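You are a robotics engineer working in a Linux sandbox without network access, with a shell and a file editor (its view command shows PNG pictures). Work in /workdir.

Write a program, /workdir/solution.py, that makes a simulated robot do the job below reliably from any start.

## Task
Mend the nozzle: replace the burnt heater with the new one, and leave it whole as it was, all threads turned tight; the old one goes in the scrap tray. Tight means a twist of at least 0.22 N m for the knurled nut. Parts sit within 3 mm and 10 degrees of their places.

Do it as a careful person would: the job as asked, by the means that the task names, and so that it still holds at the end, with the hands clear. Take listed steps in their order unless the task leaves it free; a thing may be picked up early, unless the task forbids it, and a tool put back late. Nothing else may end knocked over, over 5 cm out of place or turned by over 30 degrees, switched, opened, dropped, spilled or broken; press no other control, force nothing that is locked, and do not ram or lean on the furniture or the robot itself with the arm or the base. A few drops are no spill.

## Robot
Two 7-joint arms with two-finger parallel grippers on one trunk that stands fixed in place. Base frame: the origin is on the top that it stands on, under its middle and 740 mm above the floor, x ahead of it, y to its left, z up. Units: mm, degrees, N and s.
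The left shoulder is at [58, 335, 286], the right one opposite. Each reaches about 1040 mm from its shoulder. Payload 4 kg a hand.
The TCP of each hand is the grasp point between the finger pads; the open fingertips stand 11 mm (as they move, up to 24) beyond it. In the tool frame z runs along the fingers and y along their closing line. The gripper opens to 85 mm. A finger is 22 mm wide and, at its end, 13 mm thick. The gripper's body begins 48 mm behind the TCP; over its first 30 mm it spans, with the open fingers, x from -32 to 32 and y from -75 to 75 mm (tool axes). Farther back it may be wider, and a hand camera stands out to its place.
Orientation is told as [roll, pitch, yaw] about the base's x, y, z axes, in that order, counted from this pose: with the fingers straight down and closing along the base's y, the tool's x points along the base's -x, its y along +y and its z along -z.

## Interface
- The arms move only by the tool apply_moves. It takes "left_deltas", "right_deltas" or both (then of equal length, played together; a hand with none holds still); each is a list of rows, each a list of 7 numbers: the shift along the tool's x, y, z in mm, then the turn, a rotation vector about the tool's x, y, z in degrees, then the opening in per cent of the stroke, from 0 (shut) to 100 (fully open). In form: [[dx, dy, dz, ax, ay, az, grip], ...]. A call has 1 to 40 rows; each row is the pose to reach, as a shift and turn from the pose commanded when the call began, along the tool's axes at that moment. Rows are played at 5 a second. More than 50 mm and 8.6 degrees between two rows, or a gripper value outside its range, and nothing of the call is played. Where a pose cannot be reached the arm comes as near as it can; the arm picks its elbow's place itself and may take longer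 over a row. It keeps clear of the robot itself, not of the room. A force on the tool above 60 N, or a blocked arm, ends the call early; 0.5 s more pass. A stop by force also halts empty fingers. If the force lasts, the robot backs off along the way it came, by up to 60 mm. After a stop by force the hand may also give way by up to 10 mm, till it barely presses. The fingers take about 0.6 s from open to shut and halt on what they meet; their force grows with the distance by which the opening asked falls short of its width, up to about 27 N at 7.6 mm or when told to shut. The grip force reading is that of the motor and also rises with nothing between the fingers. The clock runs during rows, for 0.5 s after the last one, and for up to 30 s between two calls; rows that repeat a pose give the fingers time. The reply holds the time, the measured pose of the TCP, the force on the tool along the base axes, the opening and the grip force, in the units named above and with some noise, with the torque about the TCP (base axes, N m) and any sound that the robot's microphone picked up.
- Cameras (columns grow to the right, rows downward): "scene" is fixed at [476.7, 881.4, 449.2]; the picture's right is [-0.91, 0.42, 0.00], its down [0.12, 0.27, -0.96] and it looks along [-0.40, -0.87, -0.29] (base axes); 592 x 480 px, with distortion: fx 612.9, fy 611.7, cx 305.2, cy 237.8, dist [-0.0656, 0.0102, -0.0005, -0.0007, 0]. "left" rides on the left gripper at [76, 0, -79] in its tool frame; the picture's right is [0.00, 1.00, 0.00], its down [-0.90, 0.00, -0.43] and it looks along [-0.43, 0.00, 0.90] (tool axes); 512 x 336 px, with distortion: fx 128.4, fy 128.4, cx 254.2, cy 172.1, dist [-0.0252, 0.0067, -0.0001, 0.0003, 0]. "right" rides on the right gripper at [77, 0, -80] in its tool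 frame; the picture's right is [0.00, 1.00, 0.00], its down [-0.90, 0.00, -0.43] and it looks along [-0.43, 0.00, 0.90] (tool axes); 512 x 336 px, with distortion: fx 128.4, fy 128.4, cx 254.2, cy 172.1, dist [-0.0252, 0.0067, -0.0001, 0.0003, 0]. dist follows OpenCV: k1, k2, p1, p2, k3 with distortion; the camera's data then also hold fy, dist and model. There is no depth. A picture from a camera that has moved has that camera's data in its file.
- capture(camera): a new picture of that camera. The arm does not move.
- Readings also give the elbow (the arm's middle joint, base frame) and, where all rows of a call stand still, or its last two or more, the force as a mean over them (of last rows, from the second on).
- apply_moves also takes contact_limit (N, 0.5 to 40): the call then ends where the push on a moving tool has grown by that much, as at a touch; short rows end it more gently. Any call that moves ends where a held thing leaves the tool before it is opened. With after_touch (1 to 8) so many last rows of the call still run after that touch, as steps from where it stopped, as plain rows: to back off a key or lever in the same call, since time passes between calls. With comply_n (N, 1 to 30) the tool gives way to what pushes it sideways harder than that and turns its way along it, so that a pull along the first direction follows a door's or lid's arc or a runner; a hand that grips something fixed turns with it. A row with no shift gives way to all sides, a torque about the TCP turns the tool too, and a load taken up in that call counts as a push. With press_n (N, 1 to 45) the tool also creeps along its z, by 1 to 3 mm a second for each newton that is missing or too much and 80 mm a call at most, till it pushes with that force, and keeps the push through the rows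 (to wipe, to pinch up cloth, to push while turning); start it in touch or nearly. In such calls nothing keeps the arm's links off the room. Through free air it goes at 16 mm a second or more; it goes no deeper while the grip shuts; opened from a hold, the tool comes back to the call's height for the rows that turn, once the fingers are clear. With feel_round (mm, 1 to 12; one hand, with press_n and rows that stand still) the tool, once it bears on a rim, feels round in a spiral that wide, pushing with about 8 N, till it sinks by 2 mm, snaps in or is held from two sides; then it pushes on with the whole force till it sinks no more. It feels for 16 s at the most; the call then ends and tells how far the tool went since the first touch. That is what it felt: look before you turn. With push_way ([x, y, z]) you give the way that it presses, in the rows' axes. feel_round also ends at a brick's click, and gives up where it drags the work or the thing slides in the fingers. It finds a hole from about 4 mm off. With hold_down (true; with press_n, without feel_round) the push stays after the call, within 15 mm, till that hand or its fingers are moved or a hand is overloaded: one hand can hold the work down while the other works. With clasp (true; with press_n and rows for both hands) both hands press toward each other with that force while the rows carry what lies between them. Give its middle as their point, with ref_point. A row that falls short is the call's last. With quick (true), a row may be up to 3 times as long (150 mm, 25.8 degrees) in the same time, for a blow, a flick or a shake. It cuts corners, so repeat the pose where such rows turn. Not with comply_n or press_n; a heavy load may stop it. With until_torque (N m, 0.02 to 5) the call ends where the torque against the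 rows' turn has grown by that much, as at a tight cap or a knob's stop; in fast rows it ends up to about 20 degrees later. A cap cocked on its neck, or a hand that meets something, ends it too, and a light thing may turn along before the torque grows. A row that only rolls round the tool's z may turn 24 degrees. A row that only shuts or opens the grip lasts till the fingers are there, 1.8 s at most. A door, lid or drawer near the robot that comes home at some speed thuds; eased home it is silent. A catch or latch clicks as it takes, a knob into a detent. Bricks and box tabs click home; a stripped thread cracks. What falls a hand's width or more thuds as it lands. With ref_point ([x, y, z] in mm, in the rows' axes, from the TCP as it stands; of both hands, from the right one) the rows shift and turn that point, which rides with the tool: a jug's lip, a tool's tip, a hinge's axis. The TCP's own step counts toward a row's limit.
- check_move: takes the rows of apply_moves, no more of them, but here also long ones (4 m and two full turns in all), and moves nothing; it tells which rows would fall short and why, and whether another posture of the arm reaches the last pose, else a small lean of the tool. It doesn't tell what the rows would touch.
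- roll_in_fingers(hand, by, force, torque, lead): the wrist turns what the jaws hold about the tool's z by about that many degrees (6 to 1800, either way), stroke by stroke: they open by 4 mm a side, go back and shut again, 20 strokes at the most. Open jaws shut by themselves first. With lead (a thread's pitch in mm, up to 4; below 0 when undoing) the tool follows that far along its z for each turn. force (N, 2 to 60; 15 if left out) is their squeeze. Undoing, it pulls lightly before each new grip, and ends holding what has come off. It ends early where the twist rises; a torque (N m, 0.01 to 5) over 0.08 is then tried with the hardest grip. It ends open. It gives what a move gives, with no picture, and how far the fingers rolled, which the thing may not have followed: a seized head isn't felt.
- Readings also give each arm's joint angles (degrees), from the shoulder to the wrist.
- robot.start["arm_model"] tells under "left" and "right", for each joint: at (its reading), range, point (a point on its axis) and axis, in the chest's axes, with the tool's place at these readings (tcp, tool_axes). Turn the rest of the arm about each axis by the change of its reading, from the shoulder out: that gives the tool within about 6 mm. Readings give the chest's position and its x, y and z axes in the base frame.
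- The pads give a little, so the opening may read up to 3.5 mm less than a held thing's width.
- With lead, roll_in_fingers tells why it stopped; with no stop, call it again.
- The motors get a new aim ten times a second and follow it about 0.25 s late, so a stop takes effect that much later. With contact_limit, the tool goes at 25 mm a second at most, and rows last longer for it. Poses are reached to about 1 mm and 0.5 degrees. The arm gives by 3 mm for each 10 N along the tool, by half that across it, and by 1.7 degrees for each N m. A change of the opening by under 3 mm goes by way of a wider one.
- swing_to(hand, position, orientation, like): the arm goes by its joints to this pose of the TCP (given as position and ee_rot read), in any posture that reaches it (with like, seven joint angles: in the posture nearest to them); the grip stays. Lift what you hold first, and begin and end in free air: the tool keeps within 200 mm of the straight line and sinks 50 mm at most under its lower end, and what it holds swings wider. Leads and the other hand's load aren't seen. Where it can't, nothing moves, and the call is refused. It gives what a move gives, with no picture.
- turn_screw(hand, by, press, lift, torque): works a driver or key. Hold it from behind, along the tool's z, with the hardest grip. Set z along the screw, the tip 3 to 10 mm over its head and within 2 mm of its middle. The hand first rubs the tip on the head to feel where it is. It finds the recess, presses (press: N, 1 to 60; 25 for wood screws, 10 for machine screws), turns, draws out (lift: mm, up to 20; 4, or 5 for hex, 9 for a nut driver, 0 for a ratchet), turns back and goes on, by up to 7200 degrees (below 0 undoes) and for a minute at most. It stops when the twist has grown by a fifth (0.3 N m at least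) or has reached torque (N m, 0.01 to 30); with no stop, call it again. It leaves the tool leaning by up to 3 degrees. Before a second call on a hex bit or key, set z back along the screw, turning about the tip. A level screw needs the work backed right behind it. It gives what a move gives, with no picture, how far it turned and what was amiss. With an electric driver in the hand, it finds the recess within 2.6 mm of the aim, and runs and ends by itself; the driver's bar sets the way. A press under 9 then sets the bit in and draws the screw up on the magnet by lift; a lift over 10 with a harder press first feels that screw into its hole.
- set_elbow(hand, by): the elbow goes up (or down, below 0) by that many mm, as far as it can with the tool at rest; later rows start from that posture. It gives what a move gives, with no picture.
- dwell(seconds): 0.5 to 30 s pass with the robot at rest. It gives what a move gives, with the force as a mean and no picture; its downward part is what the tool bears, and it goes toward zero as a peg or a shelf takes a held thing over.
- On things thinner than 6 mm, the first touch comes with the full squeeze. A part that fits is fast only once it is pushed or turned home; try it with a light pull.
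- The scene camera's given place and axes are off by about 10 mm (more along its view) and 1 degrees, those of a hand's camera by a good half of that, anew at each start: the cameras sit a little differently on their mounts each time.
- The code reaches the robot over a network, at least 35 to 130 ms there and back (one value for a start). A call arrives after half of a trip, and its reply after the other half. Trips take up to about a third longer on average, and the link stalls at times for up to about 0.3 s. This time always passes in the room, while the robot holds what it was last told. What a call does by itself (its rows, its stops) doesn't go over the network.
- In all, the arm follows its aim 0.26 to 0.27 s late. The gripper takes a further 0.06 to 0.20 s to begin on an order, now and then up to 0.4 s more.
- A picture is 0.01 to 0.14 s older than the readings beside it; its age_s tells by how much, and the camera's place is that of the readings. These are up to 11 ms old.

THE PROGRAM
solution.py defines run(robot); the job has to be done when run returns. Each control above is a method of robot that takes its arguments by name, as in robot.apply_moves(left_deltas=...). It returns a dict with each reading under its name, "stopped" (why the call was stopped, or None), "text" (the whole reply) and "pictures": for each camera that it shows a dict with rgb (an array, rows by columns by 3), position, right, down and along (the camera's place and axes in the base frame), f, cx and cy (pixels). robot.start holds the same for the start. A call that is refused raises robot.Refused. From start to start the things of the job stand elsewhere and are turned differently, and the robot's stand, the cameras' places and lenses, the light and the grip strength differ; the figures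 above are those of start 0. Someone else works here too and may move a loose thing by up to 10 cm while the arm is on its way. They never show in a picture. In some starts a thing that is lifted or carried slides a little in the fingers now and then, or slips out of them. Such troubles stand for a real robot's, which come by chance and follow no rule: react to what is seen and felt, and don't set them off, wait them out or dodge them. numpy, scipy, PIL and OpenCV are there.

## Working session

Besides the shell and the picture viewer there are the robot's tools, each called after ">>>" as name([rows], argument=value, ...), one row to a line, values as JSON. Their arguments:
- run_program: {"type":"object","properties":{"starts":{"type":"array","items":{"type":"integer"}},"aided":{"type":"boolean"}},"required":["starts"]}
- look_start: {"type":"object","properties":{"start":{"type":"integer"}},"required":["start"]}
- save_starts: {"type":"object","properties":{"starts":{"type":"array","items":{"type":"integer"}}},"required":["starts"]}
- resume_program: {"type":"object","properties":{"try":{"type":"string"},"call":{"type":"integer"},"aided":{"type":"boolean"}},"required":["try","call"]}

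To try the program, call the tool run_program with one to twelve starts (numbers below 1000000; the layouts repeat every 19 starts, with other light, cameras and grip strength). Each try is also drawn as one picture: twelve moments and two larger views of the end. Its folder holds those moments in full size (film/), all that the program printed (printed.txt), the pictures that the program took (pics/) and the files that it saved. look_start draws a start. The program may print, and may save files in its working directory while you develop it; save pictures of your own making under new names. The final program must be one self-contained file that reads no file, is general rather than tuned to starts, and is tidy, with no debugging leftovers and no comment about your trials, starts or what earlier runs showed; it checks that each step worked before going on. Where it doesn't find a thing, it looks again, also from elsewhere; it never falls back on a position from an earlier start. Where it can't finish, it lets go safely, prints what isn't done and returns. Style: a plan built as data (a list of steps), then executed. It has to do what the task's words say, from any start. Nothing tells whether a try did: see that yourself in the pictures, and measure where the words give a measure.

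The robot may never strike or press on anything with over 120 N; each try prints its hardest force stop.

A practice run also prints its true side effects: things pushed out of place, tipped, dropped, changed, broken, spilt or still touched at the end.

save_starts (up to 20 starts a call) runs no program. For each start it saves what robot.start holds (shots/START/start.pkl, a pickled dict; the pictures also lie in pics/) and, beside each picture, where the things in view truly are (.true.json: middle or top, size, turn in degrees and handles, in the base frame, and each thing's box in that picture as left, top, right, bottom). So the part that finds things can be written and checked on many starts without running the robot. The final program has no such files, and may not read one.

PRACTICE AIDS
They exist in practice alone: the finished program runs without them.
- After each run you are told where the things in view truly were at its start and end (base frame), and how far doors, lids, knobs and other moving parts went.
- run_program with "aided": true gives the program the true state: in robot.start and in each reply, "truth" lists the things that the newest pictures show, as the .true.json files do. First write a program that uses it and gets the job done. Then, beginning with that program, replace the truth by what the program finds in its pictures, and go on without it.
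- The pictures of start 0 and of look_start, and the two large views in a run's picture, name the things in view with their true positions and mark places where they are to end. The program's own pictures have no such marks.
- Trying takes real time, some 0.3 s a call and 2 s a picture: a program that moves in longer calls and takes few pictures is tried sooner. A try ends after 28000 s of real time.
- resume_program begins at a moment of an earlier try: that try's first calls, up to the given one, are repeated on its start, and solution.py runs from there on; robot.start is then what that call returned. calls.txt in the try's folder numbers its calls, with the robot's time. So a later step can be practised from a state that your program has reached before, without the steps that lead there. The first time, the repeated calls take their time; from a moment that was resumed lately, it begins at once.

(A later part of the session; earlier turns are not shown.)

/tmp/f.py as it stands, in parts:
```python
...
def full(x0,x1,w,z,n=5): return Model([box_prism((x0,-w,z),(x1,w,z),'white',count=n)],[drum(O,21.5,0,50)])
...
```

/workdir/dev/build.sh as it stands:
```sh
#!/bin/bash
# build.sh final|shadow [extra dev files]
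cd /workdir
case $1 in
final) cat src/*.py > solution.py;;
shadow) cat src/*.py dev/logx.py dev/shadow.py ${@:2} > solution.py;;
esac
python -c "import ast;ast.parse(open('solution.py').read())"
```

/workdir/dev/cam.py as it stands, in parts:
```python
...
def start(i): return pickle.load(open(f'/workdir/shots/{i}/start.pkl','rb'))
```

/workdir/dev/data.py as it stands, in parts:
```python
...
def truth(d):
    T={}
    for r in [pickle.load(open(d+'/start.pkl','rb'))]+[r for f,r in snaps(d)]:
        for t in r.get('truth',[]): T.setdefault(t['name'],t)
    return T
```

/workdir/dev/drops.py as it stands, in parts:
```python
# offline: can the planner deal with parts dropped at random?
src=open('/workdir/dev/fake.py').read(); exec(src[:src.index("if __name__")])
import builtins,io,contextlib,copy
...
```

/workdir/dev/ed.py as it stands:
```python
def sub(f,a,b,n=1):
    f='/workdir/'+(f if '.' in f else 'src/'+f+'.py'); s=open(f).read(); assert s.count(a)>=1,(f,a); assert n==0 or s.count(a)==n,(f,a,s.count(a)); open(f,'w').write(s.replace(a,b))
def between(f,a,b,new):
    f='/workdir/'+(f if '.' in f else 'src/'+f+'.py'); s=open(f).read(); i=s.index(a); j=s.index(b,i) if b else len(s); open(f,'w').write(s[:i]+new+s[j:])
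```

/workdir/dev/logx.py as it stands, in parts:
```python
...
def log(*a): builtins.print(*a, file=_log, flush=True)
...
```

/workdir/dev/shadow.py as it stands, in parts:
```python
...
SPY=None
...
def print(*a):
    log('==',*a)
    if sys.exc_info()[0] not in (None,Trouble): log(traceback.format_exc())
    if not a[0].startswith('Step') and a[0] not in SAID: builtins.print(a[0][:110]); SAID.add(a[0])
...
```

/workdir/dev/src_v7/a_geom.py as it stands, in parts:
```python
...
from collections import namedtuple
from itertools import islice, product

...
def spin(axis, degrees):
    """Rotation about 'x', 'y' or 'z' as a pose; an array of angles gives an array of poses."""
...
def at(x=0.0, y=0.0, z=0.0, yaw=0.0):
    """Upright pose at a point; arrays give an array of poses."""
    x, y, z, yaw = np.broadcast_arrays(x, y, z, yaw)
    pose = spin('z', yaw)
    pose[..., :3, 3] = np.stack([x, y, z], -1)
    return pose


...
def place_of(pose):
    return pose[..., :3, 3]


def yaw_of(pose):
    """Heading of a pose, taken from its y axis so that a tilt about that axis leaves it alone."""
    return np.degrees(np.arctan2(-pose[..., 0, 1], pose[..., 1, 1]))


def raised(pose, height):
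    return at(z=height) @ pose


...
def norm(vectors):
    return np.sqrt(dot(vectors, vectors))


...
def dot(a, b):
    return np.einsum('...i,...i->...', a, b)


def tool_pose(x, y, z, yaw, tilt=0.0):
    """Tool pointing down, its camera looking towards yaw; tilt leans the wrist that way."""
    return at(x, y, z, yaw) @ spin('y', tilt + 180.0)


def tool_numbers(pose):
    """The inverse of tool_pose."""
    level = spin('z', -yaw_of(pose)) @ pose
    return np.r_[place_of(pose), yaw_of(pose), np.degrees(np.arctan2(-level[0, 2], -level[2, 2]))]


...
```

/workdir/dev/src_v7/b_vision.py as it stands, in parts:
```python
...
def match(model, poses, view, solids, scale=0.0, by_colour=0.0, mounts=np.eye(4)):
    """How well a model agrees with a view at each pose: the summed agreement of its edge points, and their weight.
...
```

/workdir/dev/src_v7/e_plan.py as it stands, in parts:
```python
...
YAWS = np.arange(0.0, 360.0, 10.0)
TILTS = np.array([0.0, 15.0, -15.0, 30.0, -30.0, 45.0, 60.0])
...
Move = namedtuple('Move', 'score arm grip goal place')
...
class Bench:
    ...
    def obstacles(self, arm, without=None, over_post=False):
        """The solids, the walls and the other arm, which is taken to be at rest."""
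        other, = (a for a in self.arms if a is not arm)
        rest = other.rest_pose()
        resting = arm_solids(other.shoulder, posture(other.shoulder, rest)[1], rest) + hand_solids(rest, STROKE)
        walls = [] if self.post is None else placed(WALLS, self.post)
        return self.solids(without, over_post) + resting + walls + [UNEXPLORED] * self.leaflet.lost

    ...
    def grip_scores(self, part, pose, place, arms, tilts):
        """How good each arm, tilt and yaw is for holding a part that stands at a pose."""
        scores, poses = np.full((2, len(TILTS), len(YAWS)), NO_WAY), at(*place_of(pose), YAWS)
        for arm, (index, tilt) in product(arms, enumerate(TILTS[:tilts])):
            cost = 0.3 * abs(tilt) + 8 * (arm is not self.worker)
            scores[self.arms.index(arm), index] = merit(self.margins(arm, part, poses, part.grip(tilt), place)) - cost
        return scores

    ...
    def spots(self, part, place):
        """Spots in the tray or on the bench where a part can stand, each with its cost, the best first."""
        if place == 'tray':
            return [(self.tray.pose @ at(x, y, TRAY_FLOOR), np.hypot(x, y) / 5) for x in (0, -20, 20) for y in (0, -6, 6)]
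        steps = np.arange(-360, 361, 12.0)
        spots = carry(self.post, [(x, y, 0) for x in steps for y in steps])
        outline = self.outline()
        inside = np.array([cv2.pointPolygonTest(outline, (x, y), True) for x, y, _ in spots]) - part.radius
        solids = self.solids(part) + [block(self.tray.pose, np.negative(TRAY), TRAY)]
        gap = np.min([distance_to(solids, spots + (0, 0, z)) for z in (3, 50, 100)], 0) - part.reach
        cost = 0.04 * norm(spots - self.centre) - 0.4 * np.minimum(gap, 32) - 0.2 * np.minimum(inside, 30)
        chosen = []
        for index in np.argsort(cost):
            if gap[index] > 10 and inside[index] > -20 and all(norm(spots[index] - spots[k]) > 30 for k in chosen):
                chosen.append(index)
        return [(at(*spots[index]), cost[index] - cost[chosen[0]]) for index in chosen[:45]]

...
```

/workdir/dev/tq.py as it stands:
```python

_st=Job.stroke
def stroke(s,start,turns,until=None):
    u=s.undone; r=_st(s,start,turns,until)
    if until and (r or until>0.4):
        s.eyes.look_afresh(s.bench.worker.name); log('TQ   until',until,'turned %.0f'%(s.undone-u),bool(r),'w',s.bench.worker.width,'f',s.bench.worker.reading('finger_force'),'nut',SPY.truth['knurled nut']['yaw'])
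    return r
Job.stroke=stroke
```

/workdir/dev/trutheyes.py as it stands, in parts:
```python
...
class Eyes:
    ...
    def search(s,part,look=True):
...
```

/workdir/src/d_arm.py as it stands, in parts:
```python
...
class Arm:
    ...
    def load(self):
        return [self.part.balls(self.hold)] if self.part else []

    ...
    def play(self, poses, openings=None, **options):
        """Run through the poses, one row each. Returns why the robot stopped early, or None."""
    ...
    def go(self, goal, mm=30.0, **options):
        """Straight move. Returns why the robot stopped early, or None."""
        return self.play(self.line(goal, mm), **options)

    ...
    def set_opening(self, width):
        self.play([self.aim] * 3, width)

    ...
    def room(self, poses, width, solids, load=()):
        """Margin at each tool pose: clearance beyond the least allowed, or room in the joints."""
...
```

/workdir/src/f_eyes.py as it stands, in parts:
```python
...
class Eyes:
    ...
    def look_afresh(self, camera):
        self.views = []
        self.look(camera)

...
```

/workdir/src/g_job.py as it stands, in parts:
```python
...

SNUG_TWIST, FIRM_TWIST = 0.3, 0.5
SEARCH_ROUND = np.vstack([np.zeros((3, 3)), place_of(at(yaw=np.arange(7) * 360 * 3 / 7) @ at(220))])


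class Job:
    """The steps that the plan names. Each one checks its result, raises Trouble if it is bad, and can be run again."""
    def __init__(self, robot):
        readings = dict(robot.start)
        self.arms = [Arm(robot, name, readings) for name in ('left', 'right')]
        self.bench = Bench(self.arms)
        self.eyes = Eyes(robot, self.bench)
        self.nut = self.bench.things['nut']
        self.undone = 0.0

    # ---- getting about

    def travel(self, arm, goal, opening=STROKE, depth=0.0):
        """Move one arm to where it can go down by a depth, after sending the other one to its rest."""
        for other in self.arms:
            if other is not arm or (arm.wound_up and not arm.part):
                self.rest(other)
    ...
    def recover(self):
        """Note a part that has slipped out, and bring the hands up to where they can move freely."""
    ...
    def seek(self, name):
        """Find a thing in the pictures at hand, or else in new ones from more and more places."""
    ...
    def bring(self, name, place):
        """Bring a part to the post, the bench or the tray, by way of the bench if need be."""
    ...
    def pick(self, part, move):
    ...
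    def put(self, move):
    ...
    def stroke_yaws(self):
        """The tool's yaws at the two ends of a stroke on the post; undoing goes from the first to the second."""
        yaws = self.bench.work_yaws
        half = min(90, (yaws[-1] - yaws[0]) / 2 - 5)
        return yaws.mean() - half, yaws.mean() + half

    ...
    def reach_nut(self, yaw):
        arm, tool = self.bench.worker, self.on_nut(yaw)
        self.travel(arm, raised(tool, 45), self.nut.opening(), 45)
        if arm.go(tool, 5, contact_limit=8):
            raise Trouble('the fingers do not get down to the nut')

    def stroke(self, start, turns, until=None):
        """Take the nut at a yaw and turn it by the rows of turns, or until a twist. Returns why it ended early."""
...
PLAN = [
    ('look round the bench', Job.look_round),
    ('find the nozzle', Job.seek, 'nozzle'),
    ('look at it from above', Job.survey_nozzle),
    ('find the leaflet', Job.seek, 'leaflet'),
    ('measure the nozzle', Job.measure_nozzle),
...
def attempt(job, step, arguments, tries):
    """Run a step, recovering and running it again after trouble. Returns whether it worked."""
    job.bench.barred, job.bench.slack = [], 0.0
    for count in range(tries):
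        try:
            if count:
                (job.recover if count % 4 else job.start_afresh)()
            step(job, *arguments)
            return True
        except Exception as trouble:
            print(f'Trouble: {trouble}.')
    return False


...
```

```bash
cd /workdir && export OMP_NUM_THREADS=1 && cat > dev/t.py <<'E'
import glob,re,numpy as np
for f in sorted(glob.glob('/workdir/runs/*/log.txt')):
    L=open(f).read().split('\n'); step=''
    post=None
    for i,l in enumerate(L):
        if l.startswith('== Step'): step=l[3:40]
        m=re.match(r'measure_nozzle nozzle at \[\s*(\S+)\s+(\S+)',l)
        if m: post=(float(m[1]),float(m[2]))
        if 'apply' in l and 'left the tool' in l:
            p=re.search(r'p\[(.*?)\]',l)[1]
            nxt=next((x for x in L[i:i+200] if x.startswith('locate') and (' at [' in x or 'FALLEN' in x)),'NOT FOUND')
            m=re.search(r'(at|mid=) ?\[(.*?)\]',nxt); q=np.array(m[2].split(),float) if m else np.full(3,np.nan); P=np.array(p.split(),float)
            print(f.split('/')[-2],step[:34].ljust(34),P.round(),'->',q.round(),'d=%.0f'%np.hypot(*(q-P)[:2]),'FALLEN' if 'FALLEN' in nxt else '',re.search(r"'tilt': ([\d.]+)",nxt)[1] if "'tilt'" in nxt else '',post)
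E
python dev/t.py
```

```text
016_start1                                    [ 203. -250.  189.] -> [nan nan nan] d=nan   None
019_start1 Step 13: fit the new heater.       [ 202. -352.  114.] -> [nan nan nan] d=nan   (169.8, -149.2)
021_start1                                    [251. -49. 113.] -> [   2. -210.   20.] d=296 FALLEN 90 None
022_start1 Step 13: fit the new heater.       [ 195. -323.  212.] -> [nan nan nan] d=nan   None
029_start203 Step 8: unscrew the nut and set it [222. 180. 303.] -> [197.  18.   0.] d=165   (130.6, 199.7)
029_start205 Step 13: refit the heat guard.     [ 119. -100.  225.] -> [nan nan nan] d=nan   (120.1, -99.2)
029_start206 Step 13: refit the heat guard.     [-146.  -78.  111.] -> [-147.  -76.    0.] d=2   (30.3, 100.3)
029_start207 Step 15: screw the nut on tight.   [ 232. -102.   83.] -> [ 228. -101.    0.] d=4   (120.3, -99.9)
029_start210 Step 12: fit the new heater.       [ 155. -387.  113.] -> [ 164. -388.    0.] d=9   (170.3, -149.4)
029_start210 Step 14: refit the clamp ring.     [  61. -150.   93.] -> [  72. -169.   -0.] d=22   (170.3, -149.4)
030_start207                                    [ 122. -101.  176.] -> [nan nan nan] d=nan   None
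036_start205 Step 13: refit the heat guard.     [166.  59. 104.] -> [187.  26.  26.] d=39 FALLEN 90 None
037_start205 Step 13: refit the heat guard.     [ 122. -100.  222.] -> [120. -99.  52.] d=2   None
037_start205 Step 13: refit the heat guard.     [129.  17. 123.] -> [133.  29.  26.] d=12 FALLEN 90 None
037_start205 Step 13: refit the heat guard.     [ 103. -240.  128.] -> [  93. -253.    0.] d=17   None
038_start217 Step 12: fit the new heater.       [252. 117. 138.] -> [245. -36.  20.] d=153 FALLEN 90 (169.7, 250.6)
042_start220 Step 11: put the burnt heater in t [ 126. -104.  186.] -> [ 120. -100.   50.] d=7   (119.9, -100.5)
045_start232 Step 8: unscrew the nut and set it [169. -28.  95.] -> [122.   6.   7.] d=58 FALLEN 180 (169.3, -149.8)
045_start232 Step 10: set the heat guard aside. [ 169. -150.  190.] -> [ 169. -150.   50.] d=0   (169.3, -149.8)
045_start232 Step 13: refit the heat guard.     [  62. -116.  129.] -> [nan nan nan] d=nan   (169.3, -149.8)
045_start234 Step 12: fit the new heater.       [219. 274. 178.] -> [213. 481.  20.] d=207 FALLEN 90 (129.8, 150.0)
045_start234 Step 12: fit the new heater.       [173. 294. 118.] -> [169. 310.  -0.] d=16   (129.8, 150.0)
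```

```bash
cd /workdir && cat dev/fake.py | head -70
```

```text
# kinematic stand-in for the robot, with true poses for eyes: checks the job's logic and planning offline
exec(open('/workdir/dev/vlib.py').read())
TN={'scrap tray':'scrap tray','leaflet':'leaflet','nozzle':'knurled nut','new heater':'heater'}
def true_pose(T,n):
    t=T[TN[n]]
    if n=='scrap tray': return at(*t.get('top',t.get('centre'))[:2],0,t['yaw'])
    if n=='leaflet': return at(*t['centre'][:2],0,t['yaw'])@at(0,-96.5,0)
    return at(*t['centre'][:2],0,t['yaw']-90)@at(-11.5*(n=='new heater'))
class R:
    Refused=KeyError
def setup(s,verbose=False):
    d=SURVEY[s]; T=truth(d); r=R(); r.start=pickle.load(open(d+'/start.pkl','rb')); J=Job(r); J.rows=0; J.T=T
    Arm.pose=property(lambda a:a.aim); Arm.width=property(lambda a:a.opening); Arm.grips=lambda a,p:True; Arm.can_follow=lambda *a:True
    def play(a,poses,openings=None,**k):
        a.rows(poses,0); a.aim=poses[-1]; J.rows+=len(poses)+2.5
        if openings is not None: a.opening=float(np.ravel(openings)[-1]) or 41.
        if 'until_torque' in k and J.undone<50: a.aim=poses[0]; return 'stop'
        if k.get('contact_limit')==5 and J.undone<1440: return 'stop'
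    Arm.play=play; Arm.reading=lambda a,w,f=READING:np.array([0,0,999.]) if w=='elbow' else np.ones(7) if w=='joint angles' else f(a,w)
    for a in J.arms: a.aim=a.rest_pose()
    E=J.eyes
    class V: pass
    def look(c):
        v=V(); a=[a for a in J.arms if a.name==c][0]; v.frame=a.aim@CAMERA; E.views.append(v)
        if verbose and len(E.views)>1: print('  look',c,tool_numbers(a.aim))
    E.look=look
    def locate(th,around,insist): th.pose=true_pose(T,th.name) if th.pose is None else th.pose; th.lost=False; J.bench.ground+=[th.middle(th.pose)]*isinstance(th,Part)
    E.locate=locate; E.confirm=lambda th:True; E.check_hold=lambda a:None; E.with_plug=lambda *a:None
    E.measure_nozzle=lambda c:E.mounts.update({c:0})
    def lower(a,g): a.aim=g@np.linalg.inv(a.hold); J.rows+=25; return 0
    J.lower=lower; J.feel_for_fork=lambda *a:None
    def td(a,g): a.aim=g; J.rows+=20; return 0
    Arm.touch_down=td
    put=J.put
    def put2(m):
        if verbose or m.score<6 or m.arm is not J.bench.worker: print('  ',m.arm.part.name,m.place,m.arm.name,'%.0f'%m.score,tool_numbers(m.arm.aim),tool_numbers(m.goal@m.grip))
        put(m)
    J.put=put2
    return J,r
np.set_printoptions(precision=0)
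POSE=Arm.pose; READING=Arm.reading
if __name__=='__main__':
  for s in (map(int,sys.argv[1:]) if sys.argv[1:] else sorted(SURVEY)):
    Arm.pose=POSE; J,r=setup(s,len(sys.argv)>1); t=time.time()
    for title,step,*args in PLAN[1:]:
        if not attempt(J,step,args,4): print('FAIL',title); break
    print(s,J.bench.worker.name,J.bench.work_yaws[[0,-1]],J.bench.centre[:2],'rows',J.rows,'%.0fs'%(time.time()-t),flush=True)
```

```bash
cd /workdir && export OMP_NUM_THREADS=1 && python - <<'E'
s=open('/workdir/dev/fake.py').read()
s=s.replace("        put(m)\n","        if m.place=='bench': J.parks.append('%s(%.0f,%.0f|%.0f)'%(m.arm.part.name[:2],*place_of(np.linalg.inv(J.bench.post)@m.goal)[:2],m.score))\n        put(m)\n").replace("J.rows=0;","J.rows=0; J.parks=[];").replace("'%.0fs'%(time.time()-t),flush","'%.0fs'%(time.time()-t),*J.parks,flush")
open('/workdir/dev/fake.py','w').write(s)
E
python dev/fake.py 2>&1 | grep -v '^  ' > /tmp/f0.txt &
sleep 3
cat > dev/t.py <<'E'
exec(open('/workdir/dev/ed.py').read())
sub('e_plan','''        cost = 0.04 * norm(spots - self.centre) - 0.4 * np.minimum(gap, 32) - 0.2 * np.minimum(inside, 30)
''','''        cost = 0.04 * norm(spots - self.centre) - 0.4 * np.minimum(gap, 32) - 0.2 * np.minimum(inside, 30)
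        forward = dot(spots - self.centre, self.post[:3, 0])  # the fork points to the bench's edge, and tall parts roll
        cost += np.maximum(forward, -100) * part.height / 450
''')
sub('g_job','''    job.bench.barred, job.bench.slack = [], 0.0
    for count in range(tries):
        try:
''','''    job.bench.barred, job.bench.slack, deadline = [], 0.0, job.time + PATIENCE
    for count in takewhile(lambda _: job.time < deadline, range(tries)):
        try:
''')
sub('g_job','''SNUG_TWIST, FIRM_TWIST = 0.3, 0.5
''','''SNUG_TWIST, FIRM_TWIST = 0.3, 0.5
PATIENCE = 1000  # seconds after which a step is not tried again
''')
sub('g_job','''        self.undone = 0.0

    # ---- getting about
''','''        self.undone = 0.0

    @property
    def time(self):
        return self.arms[0].readings['time_s']

    # ---- getting about
''')
sub('a_geom','from itertools import islice, product','from itertools import islice, product, takewhile')
E
python dev/t.py; python dev/fake.py 2>&1 | grep -v '^  ' > /tmp/f1.txt; wait; paste -d'\n' /tmp/f0.txt /tmp/f1.txt
```

```text
0 right [130. 390.] [ 80. 100.] rows 1989.5 4s nu(-108,96|27) ri(60,96|16) gu(48,-120|21)
0 right [130. 390.] [ 80. 100.] rows 1980.5 5s nu(-96,96|28) ri(60,108|17) gu(-108,24|9)
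1 left [330. 590.] [ 170. -150.] rows 1976.5 5s nu(0,-120|29) ri(108,-0|24) gu(-36,120|24)
1 left [330. 590.] [ 170. -150.] rows 1960.5 5s nu(-60,120|29) ri(-72,-120|25) gu(-96,48|23)
2 left [160. 240.] [ 170. -250.] rows 2690.0 16s nu(0,-120|30) ri(84,-108|24) gu(-60,-156|20) ne(180,-72|-10)
2 left [160. 240.] [ 170. -250.] rows 2707.0 16s nu(-24,-120|29) ri(96,-96|22) gu(-60,-168|16) ne(180,-60|-27)
3 left [160. 240.] [ 170. -250.] rows 2399.0 11s nu(-108,0|30) ri(-96,-96|24) gu(36,-120|24)
3 left [160. 240.] [ 170. -250.] rows 2407.0 10s nu(-108,0|30) ri(-84,-108|24) gu(-108,-192|22)
4 left [330. 590.] [ 170. -150.] rows 1950.5 4s nu(0,-120|29) ri(-36,120|24) gu(108,-36|25)
4 left [330. 590.] [ 170. -150.] rows 2015.5 6s nu(-72,-108|30) ri(-60,156|23) gu(-84,-180|25)
5 left [330. 590.] [ 170. -150.] rows 1963.5 6s nu(-96,84|29) ri(108,-0|24) gu(0,-120|25)
5 left [330. 590.] [ 170. -150.] rows 1980.5 7s nu(-96,84|29) ri(-72,-120|24) gu(-156,-108|25)
6 right [130. 390.] [130. 150.] rows 2018.5 5s nu(-108,0|30) ri(48,-120|20) gu(-156,60|22)
6 right [130. 390.] [130. 150.] rows 2018.5 5s nu(-108,0|30) ri(48,-120|18) gu(-156,60|22)
7 right [130. 390.] [130. 100.] rows 1889.5 5s nu(-96,84|29) ri(36,-120|17) gu(-120,12|24)
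7 right [130. 390.] [130. 100.] rows 1899.5 5s nu(-108,72|29) ri(-168,120|17) gu(-108,0|14)
8 right [120. 200.] [170. 250.] rows 2346.0 8s nu(-108,36|30) ri(-108,-48|24) gu(36,120|24)
8 right [120. 200.] [170. 250.] rows 2351.0 6s nu(-108,36|30) ri(-108,-48|24) gu(-108,120|25)
9 right [120. 200.] [170. 250.] rows 2444.0 8s nu(-36,120|29) ri(24,168|22) gu(120,72|23)
9 right [120. 200.] [170. 250.] rows 2424.0 6s nu(-48,120|29) ri(12,168|22) gu(-84,192|22)
10 right [130. 390.] [ 80. 100.] rows 1973.5 5s nu(-96,84|29) ri(72,108|19) gu(48,-120|21)
10 right [130. 390.] [ 80. 100.] rows 2057.5 6s nu(-96,108|28) ri(24,120|12) gu(-96,48|17)
11 left [330. 590.] [ 120. -100.] rows 1994.5 4s nu(-72,144|28) ri(108,48|20) gu(-12,-120|25)
11 left [330. 590.] [ 120. -100.] rows 1977.5 5s nu(-72,144|28) ri(-72,240|20) gu(-24,-144|21)
12 right [140. 400.] [ 80. 150.] rows 1972.5 6s nu(84,-132|22) ri(-96,96|9) gu(-96,24|17)
12 right [140. 400.] [ 80. 150.] rows 1980.5 7s nu(-96,48|17) ri(84,-144|16) gu(24,-108|-15)
13 right [120. 260.] [130. 200.] rows 2196.0 6s nu(-108,-36|29) ri(24,-144|22) gu(-84,-108|22)
13 right [120. 260.] [130. 200.] rows 2190.0 8s nu(-108,-36|29) ri(12,-120|19) gu(-168,12|20)
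14 left [160. 240.] [ 170. -250.] rows 2802.0 15s nu(0,-120|30) ri(84,-108|24) gu(144,-48|18) ne(-84,-144|-8)
14 left [160. 240.] [ 170. -250.] rows 2536.0 15s nu(-36,-120|30) ri(84,-108|22) gu(24,-156|10) ne(168,-60|-25)
15 left [330. 590.] [ 120. -100.] rows 1922.5 5s nu(-36,120|29) ri(-84,216|21) gu(-12,-132|24)
15 left [330. 590.] [ 120. -100.] rows 1973.5 5s nu(-36,120|28) ri(-96,216|22) gu(-96,144|25)
16 right [130. 390.] [ 30. 100.] rows 2020.5 18s nu(-36,120|25) ri(108,-24|17) gu(-180,-180|18)
16 right [130. 390.] [ 30. 100.] rows 2028.5 17s nu(-60,120|26) ri(108,-24|13) gu(-180,-180|18)
17 left [330. 590.] [ 120. -100.] rows 1920.5 4s nu(-108,36|30) ri(-120,120|23) gu(-12,-120|25)
17 left [330. 590.] [ 120. -100.] rows 1898.5 4s nu(-108,36|30) ri(-120,120|24) gu(-108,-36|25)
18 left [340. 600.] [ 230. -250.] rows 1963.5 4s nu(0,120|29) ri(-108,48|24) gu(-84,132|23)
18 left [340. 600.] [ 230. -250.] rows 2010.5 5s nu(-108,72|29) ri(-48,120|24) gu(-132,144|23)
```

```bash
cd /workdir && export OMP_NUM_THREADS=1 && cat > dev/t.py <<'E'
exec(open('/workdir/dev/ed.py').read())
sub('e_plan','''        forward = dot(spots - self.centre, self.post[:3, 0])  # the fork points to the bench's edge, and tall parts roll
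        cost += np.maximum(forward, -100) * part.height / 450
''','''        if part.height > part.radius:  # it may roll, so it is kept back from the bench's edge, to which the fork points
            cost += 0.1 * np.maximum(dot(spots - self.centre, self.post[:3, 0]), -70)
''')
E
python dev/t.py; (python dev/fake.py 0 1 2 3 4 5 6 7 8 9 2>&1 | grep -v '^  ' > /tmp/f1.txt &) ; python dev/fake.py 10 11 12 13 14 15 16 17 18 2>&1 | grep -v '^  ' > /tmp/f2.txt; sleep 3; cat /tmp/f1.txt /tmp/f2.txt
```

```text
0 right [130. 390.] [ 80. 100.] rows 1973.5 5s nu(-108,96|27) ri(60,96|16) gu(48,-120|12)
1 left [330. 590.] [ 170. -150.] rows 1965.5 6s nu(0,-120|29) ri(108,-0|24) gu(-84,-108|25)
2 left [160. 240.] [ 170. -250.] rows 2703.0 14s nu(0,-120|30) ri(84,-108|24) gu(-60,-156|21) ne(168,-60|-25)
3 left [160. 240.] [ 170. -250.] rows 2404.0 9s nu(-108,0|30) ri(-96,-96|24) gu(-96,-180|22)
4 left [330. 590.] [ 170. -150.] rows 2002.5 4s nu(0,-120|29) ri(-36,120|24) gu(-72,-144|25)
5 left [330. 590.] [ 170. -150.] rows 1979.5 5s nu(-96,84|29) ri(108,-0|24) gu(-96,-96|25)
6 right [130. 390.] [130. 150.] rows 2018.5 5s nu(-108,0|30) ri(48,-120|20) gu(-156,60|22)
7 right [130. 390.] [130. 100.] rows 1889.5 5s nu(-96,84|29) ri(36,-120|17) gu(-120,12|25)
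8 right [120. 200.] [170. 250.] rows 2349.0 7s nu(-108,36|30) ri(-108,-48|24) gu(-72,120|25)
9 right [120. 200.] [170. 250.] rows 2420.0 6s nu(-36,120|29) ri(24,168|22) gu(-84,180|22)
10 right [130. 390.] [ 80. 100.] rows 1982.5 6s nu(-96,84|29) ri(72,108|19) gu(-120,156|12)
11 left [330. 590.] [ 120. -100.] rows 1982.5 6s nu(-72,144|28) ri(108,48|20) gu(-72,228|25)
12 right [140. 400.] [ 80. 150.] rows 1972.5 4s nu(84,-132|22) ri(-96,96|9) gu(-96,24|17)
13 right [120. 260.] [130. 200.] rows 2196.0 7s nu(-108,-36|29) ri(24,-144|22) gu(-84,-108|22)
14 left [160. 240.] [ 170. -250.] rows 2522.0 13s nu(0,-120|30) ri(84,-108|24) gu(-72,-120|18) ne(168,-60|-23)
15 left [330. 590.] [ 120. -100.] rows 1925.5 4s nu(-36,120|29) ri(-84,216|21) gu(-12,-120|22)
16 right [130. 390.] [ 30. 100.] rows 2020.5 19s nu(-36,120|25) ri(108,-24|17) gu(-180,-180|18)
17 left [330. 590.] [ 120. -100.] rows 1901.5 6s nu(-108,36|30) ri(-120,120|23) gu(-72,-120|25)
18 left [340. 600.] [ 230. -250.] rows 1963.5 7s nu(0,120|29) ri(-108,48|24) gu(-84,132|24)
```

```bash
cd /workdir; grep -n -B6 -A3 'Step 13' runs/045_start232/log.txt | cut -c1-200; cat dev/mkresume.py; cat dev/p6.py
```

```text
172-   #136 apply l t391/601 p[170.2 -148.6 109.1] r[-0.2 0.5 73.8] F[0.0 -0.6 0.3] T-0.03 w39.6 q[74 37 -5 94 4 49 26] STOP 11: the torque grew by the amount asked 
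173-turn_to_stop -12 True above -0.2 5.8s
174-   #137 apply l t393/604 p[170.2 -148.2 109.1] r[-0.2 0.5 76.7] F[-0.2 2.9 4.1] T-0.13 w39.6 q[74 37 -4 94 3 49 24]  
175-turn_to_stop 3 False above -0.2 2.9s
176-feel_for_fork ok 10.5s
177-   #138 apply l t396/607 p[170.1 -147.2 220.4] r[-0.2 0.5 76.7] F[-1.0 0.4 -0.3] T0.02 w63.3 q[73 28 -6 85 3 66 24]  
178:== Step 13: refit the heat guard.
179-next_move left post score 25 put [ 169.3 -149.8  109.   110.     0. ] 0.2s
180-   #140 apply l t399/610 p[59.4 -114.4 126.8] r[0.1 -0.1 110.4] F[-1.4 0.6 -0.9] T0.01 w74.2 q[91 30 2 102 -1 48 -19]  
181-   #142 snap025_left
# mkresume.py run_dir call  -> dev/res.py (append to the shadow build)
import sys,pickle,base64,glob,os,numpy as np
d,call=sys.argv[1],int(sys.argv[2]); S=None
if os.path.exists(d+'/states.pkl'):
    f=open(d+'/states.pkl','rb')
    try:
        while True:
            s=pickle.load(f)
            if s['call']==call: S=s
    except EOFError: pass
else:
    t=pickle.load(open(sorted(glob.glob(d+'/snap*.pkl'))[-1],'rb'))['tag']; th={n:(v[0],v[1],False,False) for n,v in t['things'].items()}; th['new heater']=('bench',th['new heater'][1],True,True)
    S=dict(call=call,step=11,things=th,mounts=t['mounts'],worker='left',yaws=np.arange(330,591,10.),nut=1470.,arms={})
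st=pickle.load(open(d+'/start.pkl','rb')); S['start']={k:v for k,v in st.items() if k not in('pictures','text','truth')}
open('/workdir/dev/res.py','w').write("import base64\nRESUME=pickle.loads(base64.b64decode(%r))\n"%base64.b64encode(pickle.dumps(S)).decode()); print('step',S['step'])

def prelude(J):
    arm=J.bench.worker; first,last=J.stroke_yaws()
    def nut(): J.eyes.look_afresh(arm.name); return SPY.truth['knurled nut']['yaw']
    st=Job.stroke
    def stroke(s,start,turns,until=None):
        u=s.undone; r=st(s,start,turns,until); log('TQ   until',until,'turned %.0f'%(s.undone-u),bool(r),'w',arm.width,'nut',nut()); return r
    Job.stroke=stroke
    for k in range(7):
        J.reach_nut(first)
        for _ in range(3):
            J.stroke(first,np.arange(10,41+7*k,7.))
            if wrap(nut()-140)>0: break
        J.undone=60; J.screw_on(); log('TQ END',nut())
    raise SystemExit
```

```bash
cd /workdir && python dev/mkresume.py runs/045_start232 138; sed -n 136,142p runs/045_start232/calls.txt | cut -c1-150; bash dev/build.sh shadow dev/res.py dev/tq.py
```

```text
step 12
136 391.0 s apply_moves
137 392.6 s apply_moves
138 396.2 s apply_moves
139 396.4 s check_move
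140 398.6 s apply_moves
141 398.6 s check_move
142 398.7 s capture
```

```bash
cd /workdir && cat > dev/p8.py <<'E'

def prelude(J):
    arm=J.bench.worker; first,last=J.stroke_yaws()
    def nut(): J.eyes.look_afresh(arm.name); return SPY.truth['knurled nut']
    for _ in range(4):
        try: J.recover(); J.bring('nut','post'); break
        except Trouble as e: log('T',e)
    log('NUT',nut()); J.reach_nut(last)
    for k in range(5):
        J.stroke(last,-np.arange(15,last-first+1,15.),0.3); log('NUT',nut())
    log('PULL',arm.go(raised(arm.aim,8),2,contact_limit=5),nut())
    raise SystemExit
E
bash dev/build.sh shadow dev/res.py dev/p8.py
```

```text
(no output)
```

>>> resume_program(try="045_start232", call=138, aided=true)

```text
start 232: the program ran to its end; ended at 410 s after 4 calls; force stops 0; side effects: none; picture: runs/046_start232/film.png
truly, at the start (base frame, mm): heater middle [33.0, -206.0, 25.0], turned 161.0 degrees; heat guard middle [170.0, -150.0, 80.0], turned -90.0 degrees; clamp ring middle [170.0, -150.0, 115.0], turned -90.0 degrees; knurled nut middle [170.0, -150.0, 126.0], turned -90.0 degrees; burnt heater middle [158.0, -150.0, 75.0], turned -90.0 degrees; scrap tray top [150.0, 130.0, 4.0], turned -93.0 degrees; leaflet middle [397.0, -192.0, 133.0], turned -93.0 degrees; resin remover can middle [595.0, 230.0, 91.0], turned -78.0 degrees
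truly, at the end (base frame, mm): heater middle [33.0, -206.0, 25.0], turned 161.0 degrees; heat guard middle [170.0, -150.0, 80.0], turned -90.0 degrees; clamp ring middle [170.0, -150.0, 115.0], turned -90.0 degrees; knurled nut middle [126.0, 35.0, 8.0], turned 66.0 degrees; burnt heater middle [158.0, -150.0, 75.0], turned -90.0 degrees; scrap tray top [150.0, 130.0, 4.0], turned -93.0 degrees; leaflet middle [397.0, -192.0, 133.0], turned -93.0 degrees; scrap tray middle [150.0, 130.0, 15.0], turned -93.0 degrees
lf.rows(batch, grips), **options)
  File "solution.py", line 1700, in f
    try: r = getattr(s.r, name)(**kw)
             ~~~~~~~~~~~~~~~~~~^^^^^^
    return self._answer()
           ~~~~~~~~~~~~^^
Refused: row 1 steps farther than a row can; nothing moved
```

```bash
cd /workdir && head -c 1500 runs/046_start232/log.txt; python - <<'E'
import pickle,glob
st=pickle.load(open('/workdir/runs/046_start232/start.pkl','rb'))
print(st.get('truth'))
E
sed -n 58,70p runs/045_start232/calls.txt; ls runs/046_start232 runs/046_start232/pics; cat dev/chaos.py dev/p5.py
```

```text
next_move left bench score -5 put [172.8 -32.9  26.8 140.  -15. ] 5.8s
   #140 apply l t404/12 p[271.8 -20.7 279.9] r[-13.7 0.6 77.3] F[0.5 -1.3 0.0] T-0.03 w59.1 q[44 11 -27 102 19 61 24]  
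T the left arm did not get there: the arm fell short
next_move left bench score -14 put [ 173.3  -27.4   26.8 -150.   -15. ] 5.9s
   #142 REFUSED apply_moves row 1 steps farther than a row can; nothing moved
Traceback (most recent call last):
  File "solution.py", line 1794, in run
    try: _run(SPY)
         ~~~~^^^^^
  File "solution.py", line 1672, in run
    job = Job(robot)
  File "solution.py", line 1781, in init
    if RESUME: setstate(J,RESUME); SPY.calls=RESUME['call']; J.recover(); prelude(J)
                                                                          ~~~~~~~^^^
  File "solution.py", line 1805, in prelude
    try: J.recover(); J.bring('nut','post'); break
                      ~~~~~~~^^^^^^^^^^^^^^
  File "solution.py", line 1433, in bring
    self.pick(part, move)
    ~~~~~~~~~^^^^^^^^^^^^
  File "solution.py", line 1447, in pick
    self.travel(arm, raised(planned, up), part.opening(move.grip), up)
    ~~~~~~~~~~~^^^^^^^^^^^^^^^^^^^^^^^^^^^^^^^^^^^^^^^^^^^^^^^^^^^^^^^
  File "solution.py", line 1295, in travel
    why = arm.travel(goal, self.bench.obstacles(arm) + [LOOSE_THINGS], opening, depth)
  File "solution.py", line 803, in travel
    why = self.play(np.concatenate([poses[:-1], [goal, goal]]), self.opening if self.part else opening)
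  File "solution.py", li[{'name': 'heater', 'centre': [33.0, -206.0, 25.0], 'size': [41.0, 64.0, 50.0], 'yaw': 161.0, 'tilt': 0, 'foot_top_z': [0.0, 50.0]}, {'name': 'heat guard', 'centre': [170.0, -150.0, 80.0], 'size': [52.0, 52.0, 60.0], 'yaw': -90.0, 'tilt': 0, 'foot_top_z': [50.0, 110.0]}, {'name': 'clamp ring', 'centre': [170.0, -150.0, 115.0], 'size': [52.0, 52.0, 9.0], 'yaw': -90.0, 'tilt': 0, 'foot_top_z': [110.0, 119.0]}, {'name': 'knurled nut', 'centre': [126.0, 35.0, 8.0], 'size': [37.0, 37.0, 15.0], 'yaw': 66.0, 'tilt': 0, 'foot_top_z': [0.0, 15.0]}, {'name': 'burnt heater', 'centre': [158.0, -150.0, 75.0], 'size': [41.0, 64.0, 50.0], 'yaw': -90.0, 'tilt': 0, 'foot_top_z': [50.0, 100.0]}, {'name': 'scrap tray', 'top': [150.0, 130.0, 4.0], 'size': [142.0, 112.0], 'yaw': -93.0}, {'name': 'leaflet', 'centre': [397.0, -192.0, 133.0], 'size': [420.0, 193.0, 265.0], 'yaw': -93.0, 'tilt': 0, 'foot_top_z': [0.0, 265.0]}]
58 218.7 s apply_moves
59 220.8 s apply_moves
60 222.8 s apply_moves
61 223.5 s check_move
62 226.7 s apply_moves
63 228.4 s apply_moves
64 228.5 s capture
65 232.1 s check_move
66 239.6 s apply_moves
67 239.7 s capture
68 249.1 s check_move
69 253.2 s apply_moves
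70 253.3 s check_move
runs/046_start232:
calls.txt
film
film.png
log.txt
printed.txt
solution.py
start.pkl
states.pkl

# ---- practice only: let go of parts on purpose. DROPS: name -> list of (tilt, height of the part's middle)
DROPS=globals().get('DROPS',{}); CH={}
def prelude(J):
    J.eyes.look_afresh(J.bench.worker.name)
_put=Job.put
def put(J,move):
    arm,part=move.arm,move.arm.part
    rng=CH.setdefault('rng',np.random.default_rng(int(abs(SPY.start['chest position'][0]*1000+J.bench.centre[0]*100))+globals().get('SEED',0)))
    if DROPS.get(part.name) and not part.fallen and not (part.tumbled and move.place=='bench' and CH.get('skip',1)):
        tilt,height=DROPS[part.name].pop(0)
        spots=J.bench.spots(part,'bench')[:20]
        for k in range(200):
            spot=spots[rng.integers(len(spots))][0]
            tool=tool_pose(*place_of(spot)[:2],height+0.5*k,rng.uniform(0,360),tilt)
            tool=at(*(place_of(tool)-part.middle(tool@arm.hold)))@tool
            if arm.room(tool,STROKE,J.bench.obstacles(arm)+[LOOSE_THINGS],arm.load)>8:
                try: J.travel(arm,tool)
                except Trouble as t:
                    if not arm.grips(part): raise
                    continue
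                for dz in (120,100,80,60,40,20):
                    low=raised(tool,-dz)
                    if part.middle(low@arm.hold)[2]>55 and arm.room(at(z=np.linspace(0,-dz,6))@tool,STROKE,J.bench.obstacles(arm),arm.load).min()>8 and arm.can_follow([low],0):
                        arm.go(low,15); break
                log('CHAOS drop',part.name,tool_numbers(tool))
                arm.play([arm.aim]*4,STROKE); arm.play([raised(arm.aim,30),raised(arm.aim,60)],STROKE); arm.set_opening(0)
                raise Trouble('chaos drop of the '+part.name)
        log('CHAOS no room')
    return _put(J,move)
Job.put=put
FLIP=globals().get('FLIP',set())
_bring=Job.bring
def bring(J,name,place):
    if place=='post' and name in FLIP:
        FLIP.discard(name); p=J.bench.things[name]; p.pose=p.end_over_end(p.pose); log('CHAOS flip belief',name)
    return _bring(J,name,place)
Job.bring=bring
PLAN[:]=[(t,bring if s is _bring else s,*a) for t,s,*a in PLAN]

DROPS={'burnt heater':[(50,90)],'new heater':[(55,100)]}; FLIP={'nut','ring'}; SEED=1
ls: cannot access 'runs/046_start232/pics': No such file or directory
```

```bash
cd /workdir && cat > dev/p8.py <<'E'

def flip(J):
    nut=J.nut; B=J.bench; arm=B.worker
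    for k in range(6):
        if nut.lost: J.seek('nut')
        if nut.fallen: J.bring('nut','bench') 
        t=SPY.truth['knurled nut']; log('NUT',t)
        if t['tilt']>150: return
        sc=B.grip_scores(nut,nut.pose,'bench',[arm],7)[B.arms.index(arm)]
        ti=next(i for i in (6,5,3) if sc[i].max()>-500); yi=np.argmax(sc[ti])
        grip=spin('z',YAWS[yi]-yaw_of(nut.pose))@nut.grip(TILTS[ti])
        J.pick(nut,Move(0,arm,grip,nut.pose,'bench'))
        best=max(((float(arm.room(at(z=np.array([0,60.]))@(T:=tool_pose(*place_of(s)[:2],70,y,TILTS[ti]-125 if TILTS[ti]>50 else -70)),60,B.obstacles(arm),arm.load).min()),i,j,T) for i,(s,c) in enumerate(B.spots(nut,'bench')[:25]) for j,y in enumerate(YAWS[::2])),key=lambda r:r[0])
        log('DROP',best[0],tool_numbers(best[3])); T=best[3]
        J.travel(arm,raised(T,70),depth=70); arm.go(T,10,contact_limit=8)
        arm.play([arm.aim]*4,60); arm.go(raised(arm.aim,70)); arm.set_opening(0); J.recover()
    raise SystemExit
def check(J):
    arm=J.bench.worker; J.eyes.look_afresh(arm.name); log('NUT',SPY.truth['knurled nut'])
_st2=Job.stroke
def stroke(s,start,turns,until=None):
    r=_st2(s,start,turns,until)
    if until and s.undone>700: check(s)
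    if s.undone<-300: check(s); log('PULL',s.bench.worker.go(raised(s.bench.worker.aim,8),2,contact_limit=5)); check(s); raise SystemExit
    return r
Job.stroke=stroke
PLAN[8:]=[('flip',flip),('screw',Job.screw_on),('check',check)]
E
bash dev/build.sh shadow dev/tq.py dev/p8.py
```

```text
(no output)
```

>>> run_program(starts=[233,15], aided=true)

```text
start 233: the program ran to its end; ended at 423 s after 164 calls; force stops 0; side effects: none; picture: runs/047_start233/film.png
truly, at the start (base frame, mm): heater middle [317.0, -137.0, 25.0], turned 57.0 degrees; heat guard middle [170.0, -150.0, 80.0], turned -90.0 degrees; clamp ring middle [170.0, -150.0, 115.0], turned -90.0 degrees; knurled nut middle [170.0, -150.0, 126.0], turned -90.0 degrees; burnt heater middle [158.0, -150.0, 75.0], turned -90.0 degrees; scrap tray top [150.0, 130.0, 4.0], turned -93.0 degrees; leaflet middle [519.0, -203.0, 133.0], turned -83.0 degrees
truly, at the end (base frame, mm): heater middle [318.0, -137.0, 25.0], turned 57.0 degrees; heat guard middle [170.0, -150.0, 80.0], turned -90.0 degrees; clamp ring middle [170.0, -150.0, 115.0], turned -90.0 degrees; knurled nut middle [146.0, -19.0, 19.0], turned -114.0 degrees; burnt heater middle [158.0, -150.0, 75.0], turned -90.0 degrees; scrap tray top [150.0, 130.0, 4.0], turned -93.0 degrees; scrap tray middle [150.0, 130.0, 15.0], turned -93.0 degrees; leaflet middle [519.0, -203.0, 133.0], turned -83.0 degrees
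Trouble: .
Trouble: the left arm did not get there: there is no clear way.
     ~~~~^^^^^
  File "solution.py", line 1676, in run
    attempt(job, Job.withdraw, (), 2)
    ~~~~~~~^^^^^^^^^^^^^^^^^^^^^^^^^^
  File "solution.py", line 1785, in attempt
    k=[i for i,p in enumerate(PLAN) if p[1] is step and list(p[2:])==list(arguments)][0]; STEP[0]=k
      ~~~~~~~~~~~~~~~~~~~~~~~~~~~~~~~~~~~~~~~~~~~~~~~~~~~~~~~~~~~~~~~~~~~~~~~~~~~~~~~^^^
IndexError: list index out of range

start 15: the program ran to its end; ended at 590 s after 229 calls; force stops 0; side effects: nz nut is still touched; picture: runs/047_start15/film.png
truly, at the start (base frame, mm): heater middle [32.0, -197.0, 25.0], turned -70.0 degrees; heat guard middle [120.0, -100.0, 80.0], turned -90.0 degrees; clamp ring middle [120.0, -100.0, 115.0], turned -90.0 degrees; knurled nut middle [120.0, -100.0, 126.0], turned -90.0 degrees; burnt heater middle [108.0, -100.0, 75.0], turned -90.0 degrees; scrap tray top [100.0, 180.0, 4.0], turned -93.0 degrees; leaflet middle [343.0, -181.0, 133.0], turned -72.0 degrees
truly, at the end (base frame, mm): heater middle [32.0, -197.0, 25.0], turned -70.0 degrees; heat guard middle [120.0, -100.0, 80.0], turned -90.0 degrees; clamp ring middle [120.0, -100.0, 115.0], turned -90.0 degrees; knurled nut middle [171.0, -255.0, 78.0], turned -94.0 degrees; burnt heater middle [108.0, -100.0, 75.0], turned -90.0 degrees; scrap tray top [100.0, 180.0, 4.0], turned -93.0 degrees; leaflet middle [343.0, -181.0, 133.0], turned -72.0 degrees; scrap tray middle [100.0, 180.0, 15.0], turned -93.0 degrees
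Trouble: the left arm did not get there: there is no clear way.
Trouble: the nut is not where it was.
     ~~~~^^^^^
  File "solution.py", line 1676, in run
    attempt(job, Job.withdraw, (), 2)
    ~~~~~~~^^^^^^^^^^^^^^^^^^^^^^^^^^
  File "solution.py", line 1785, in attempt
    k=[i for i,p in enumerate(PLAN) if p[1] is step and list(p[2:])==list(arguments)][0]; STEP[0]=k
      ~~~~~~~~~~~~~~~~~~~~~~~~~~~~~~~~~~~~~~~~~~~~~~~~~~~~~~~~~~~~~~~~~~~~~~~~~~~~~~~^^^
IndexError: list index out of range
```

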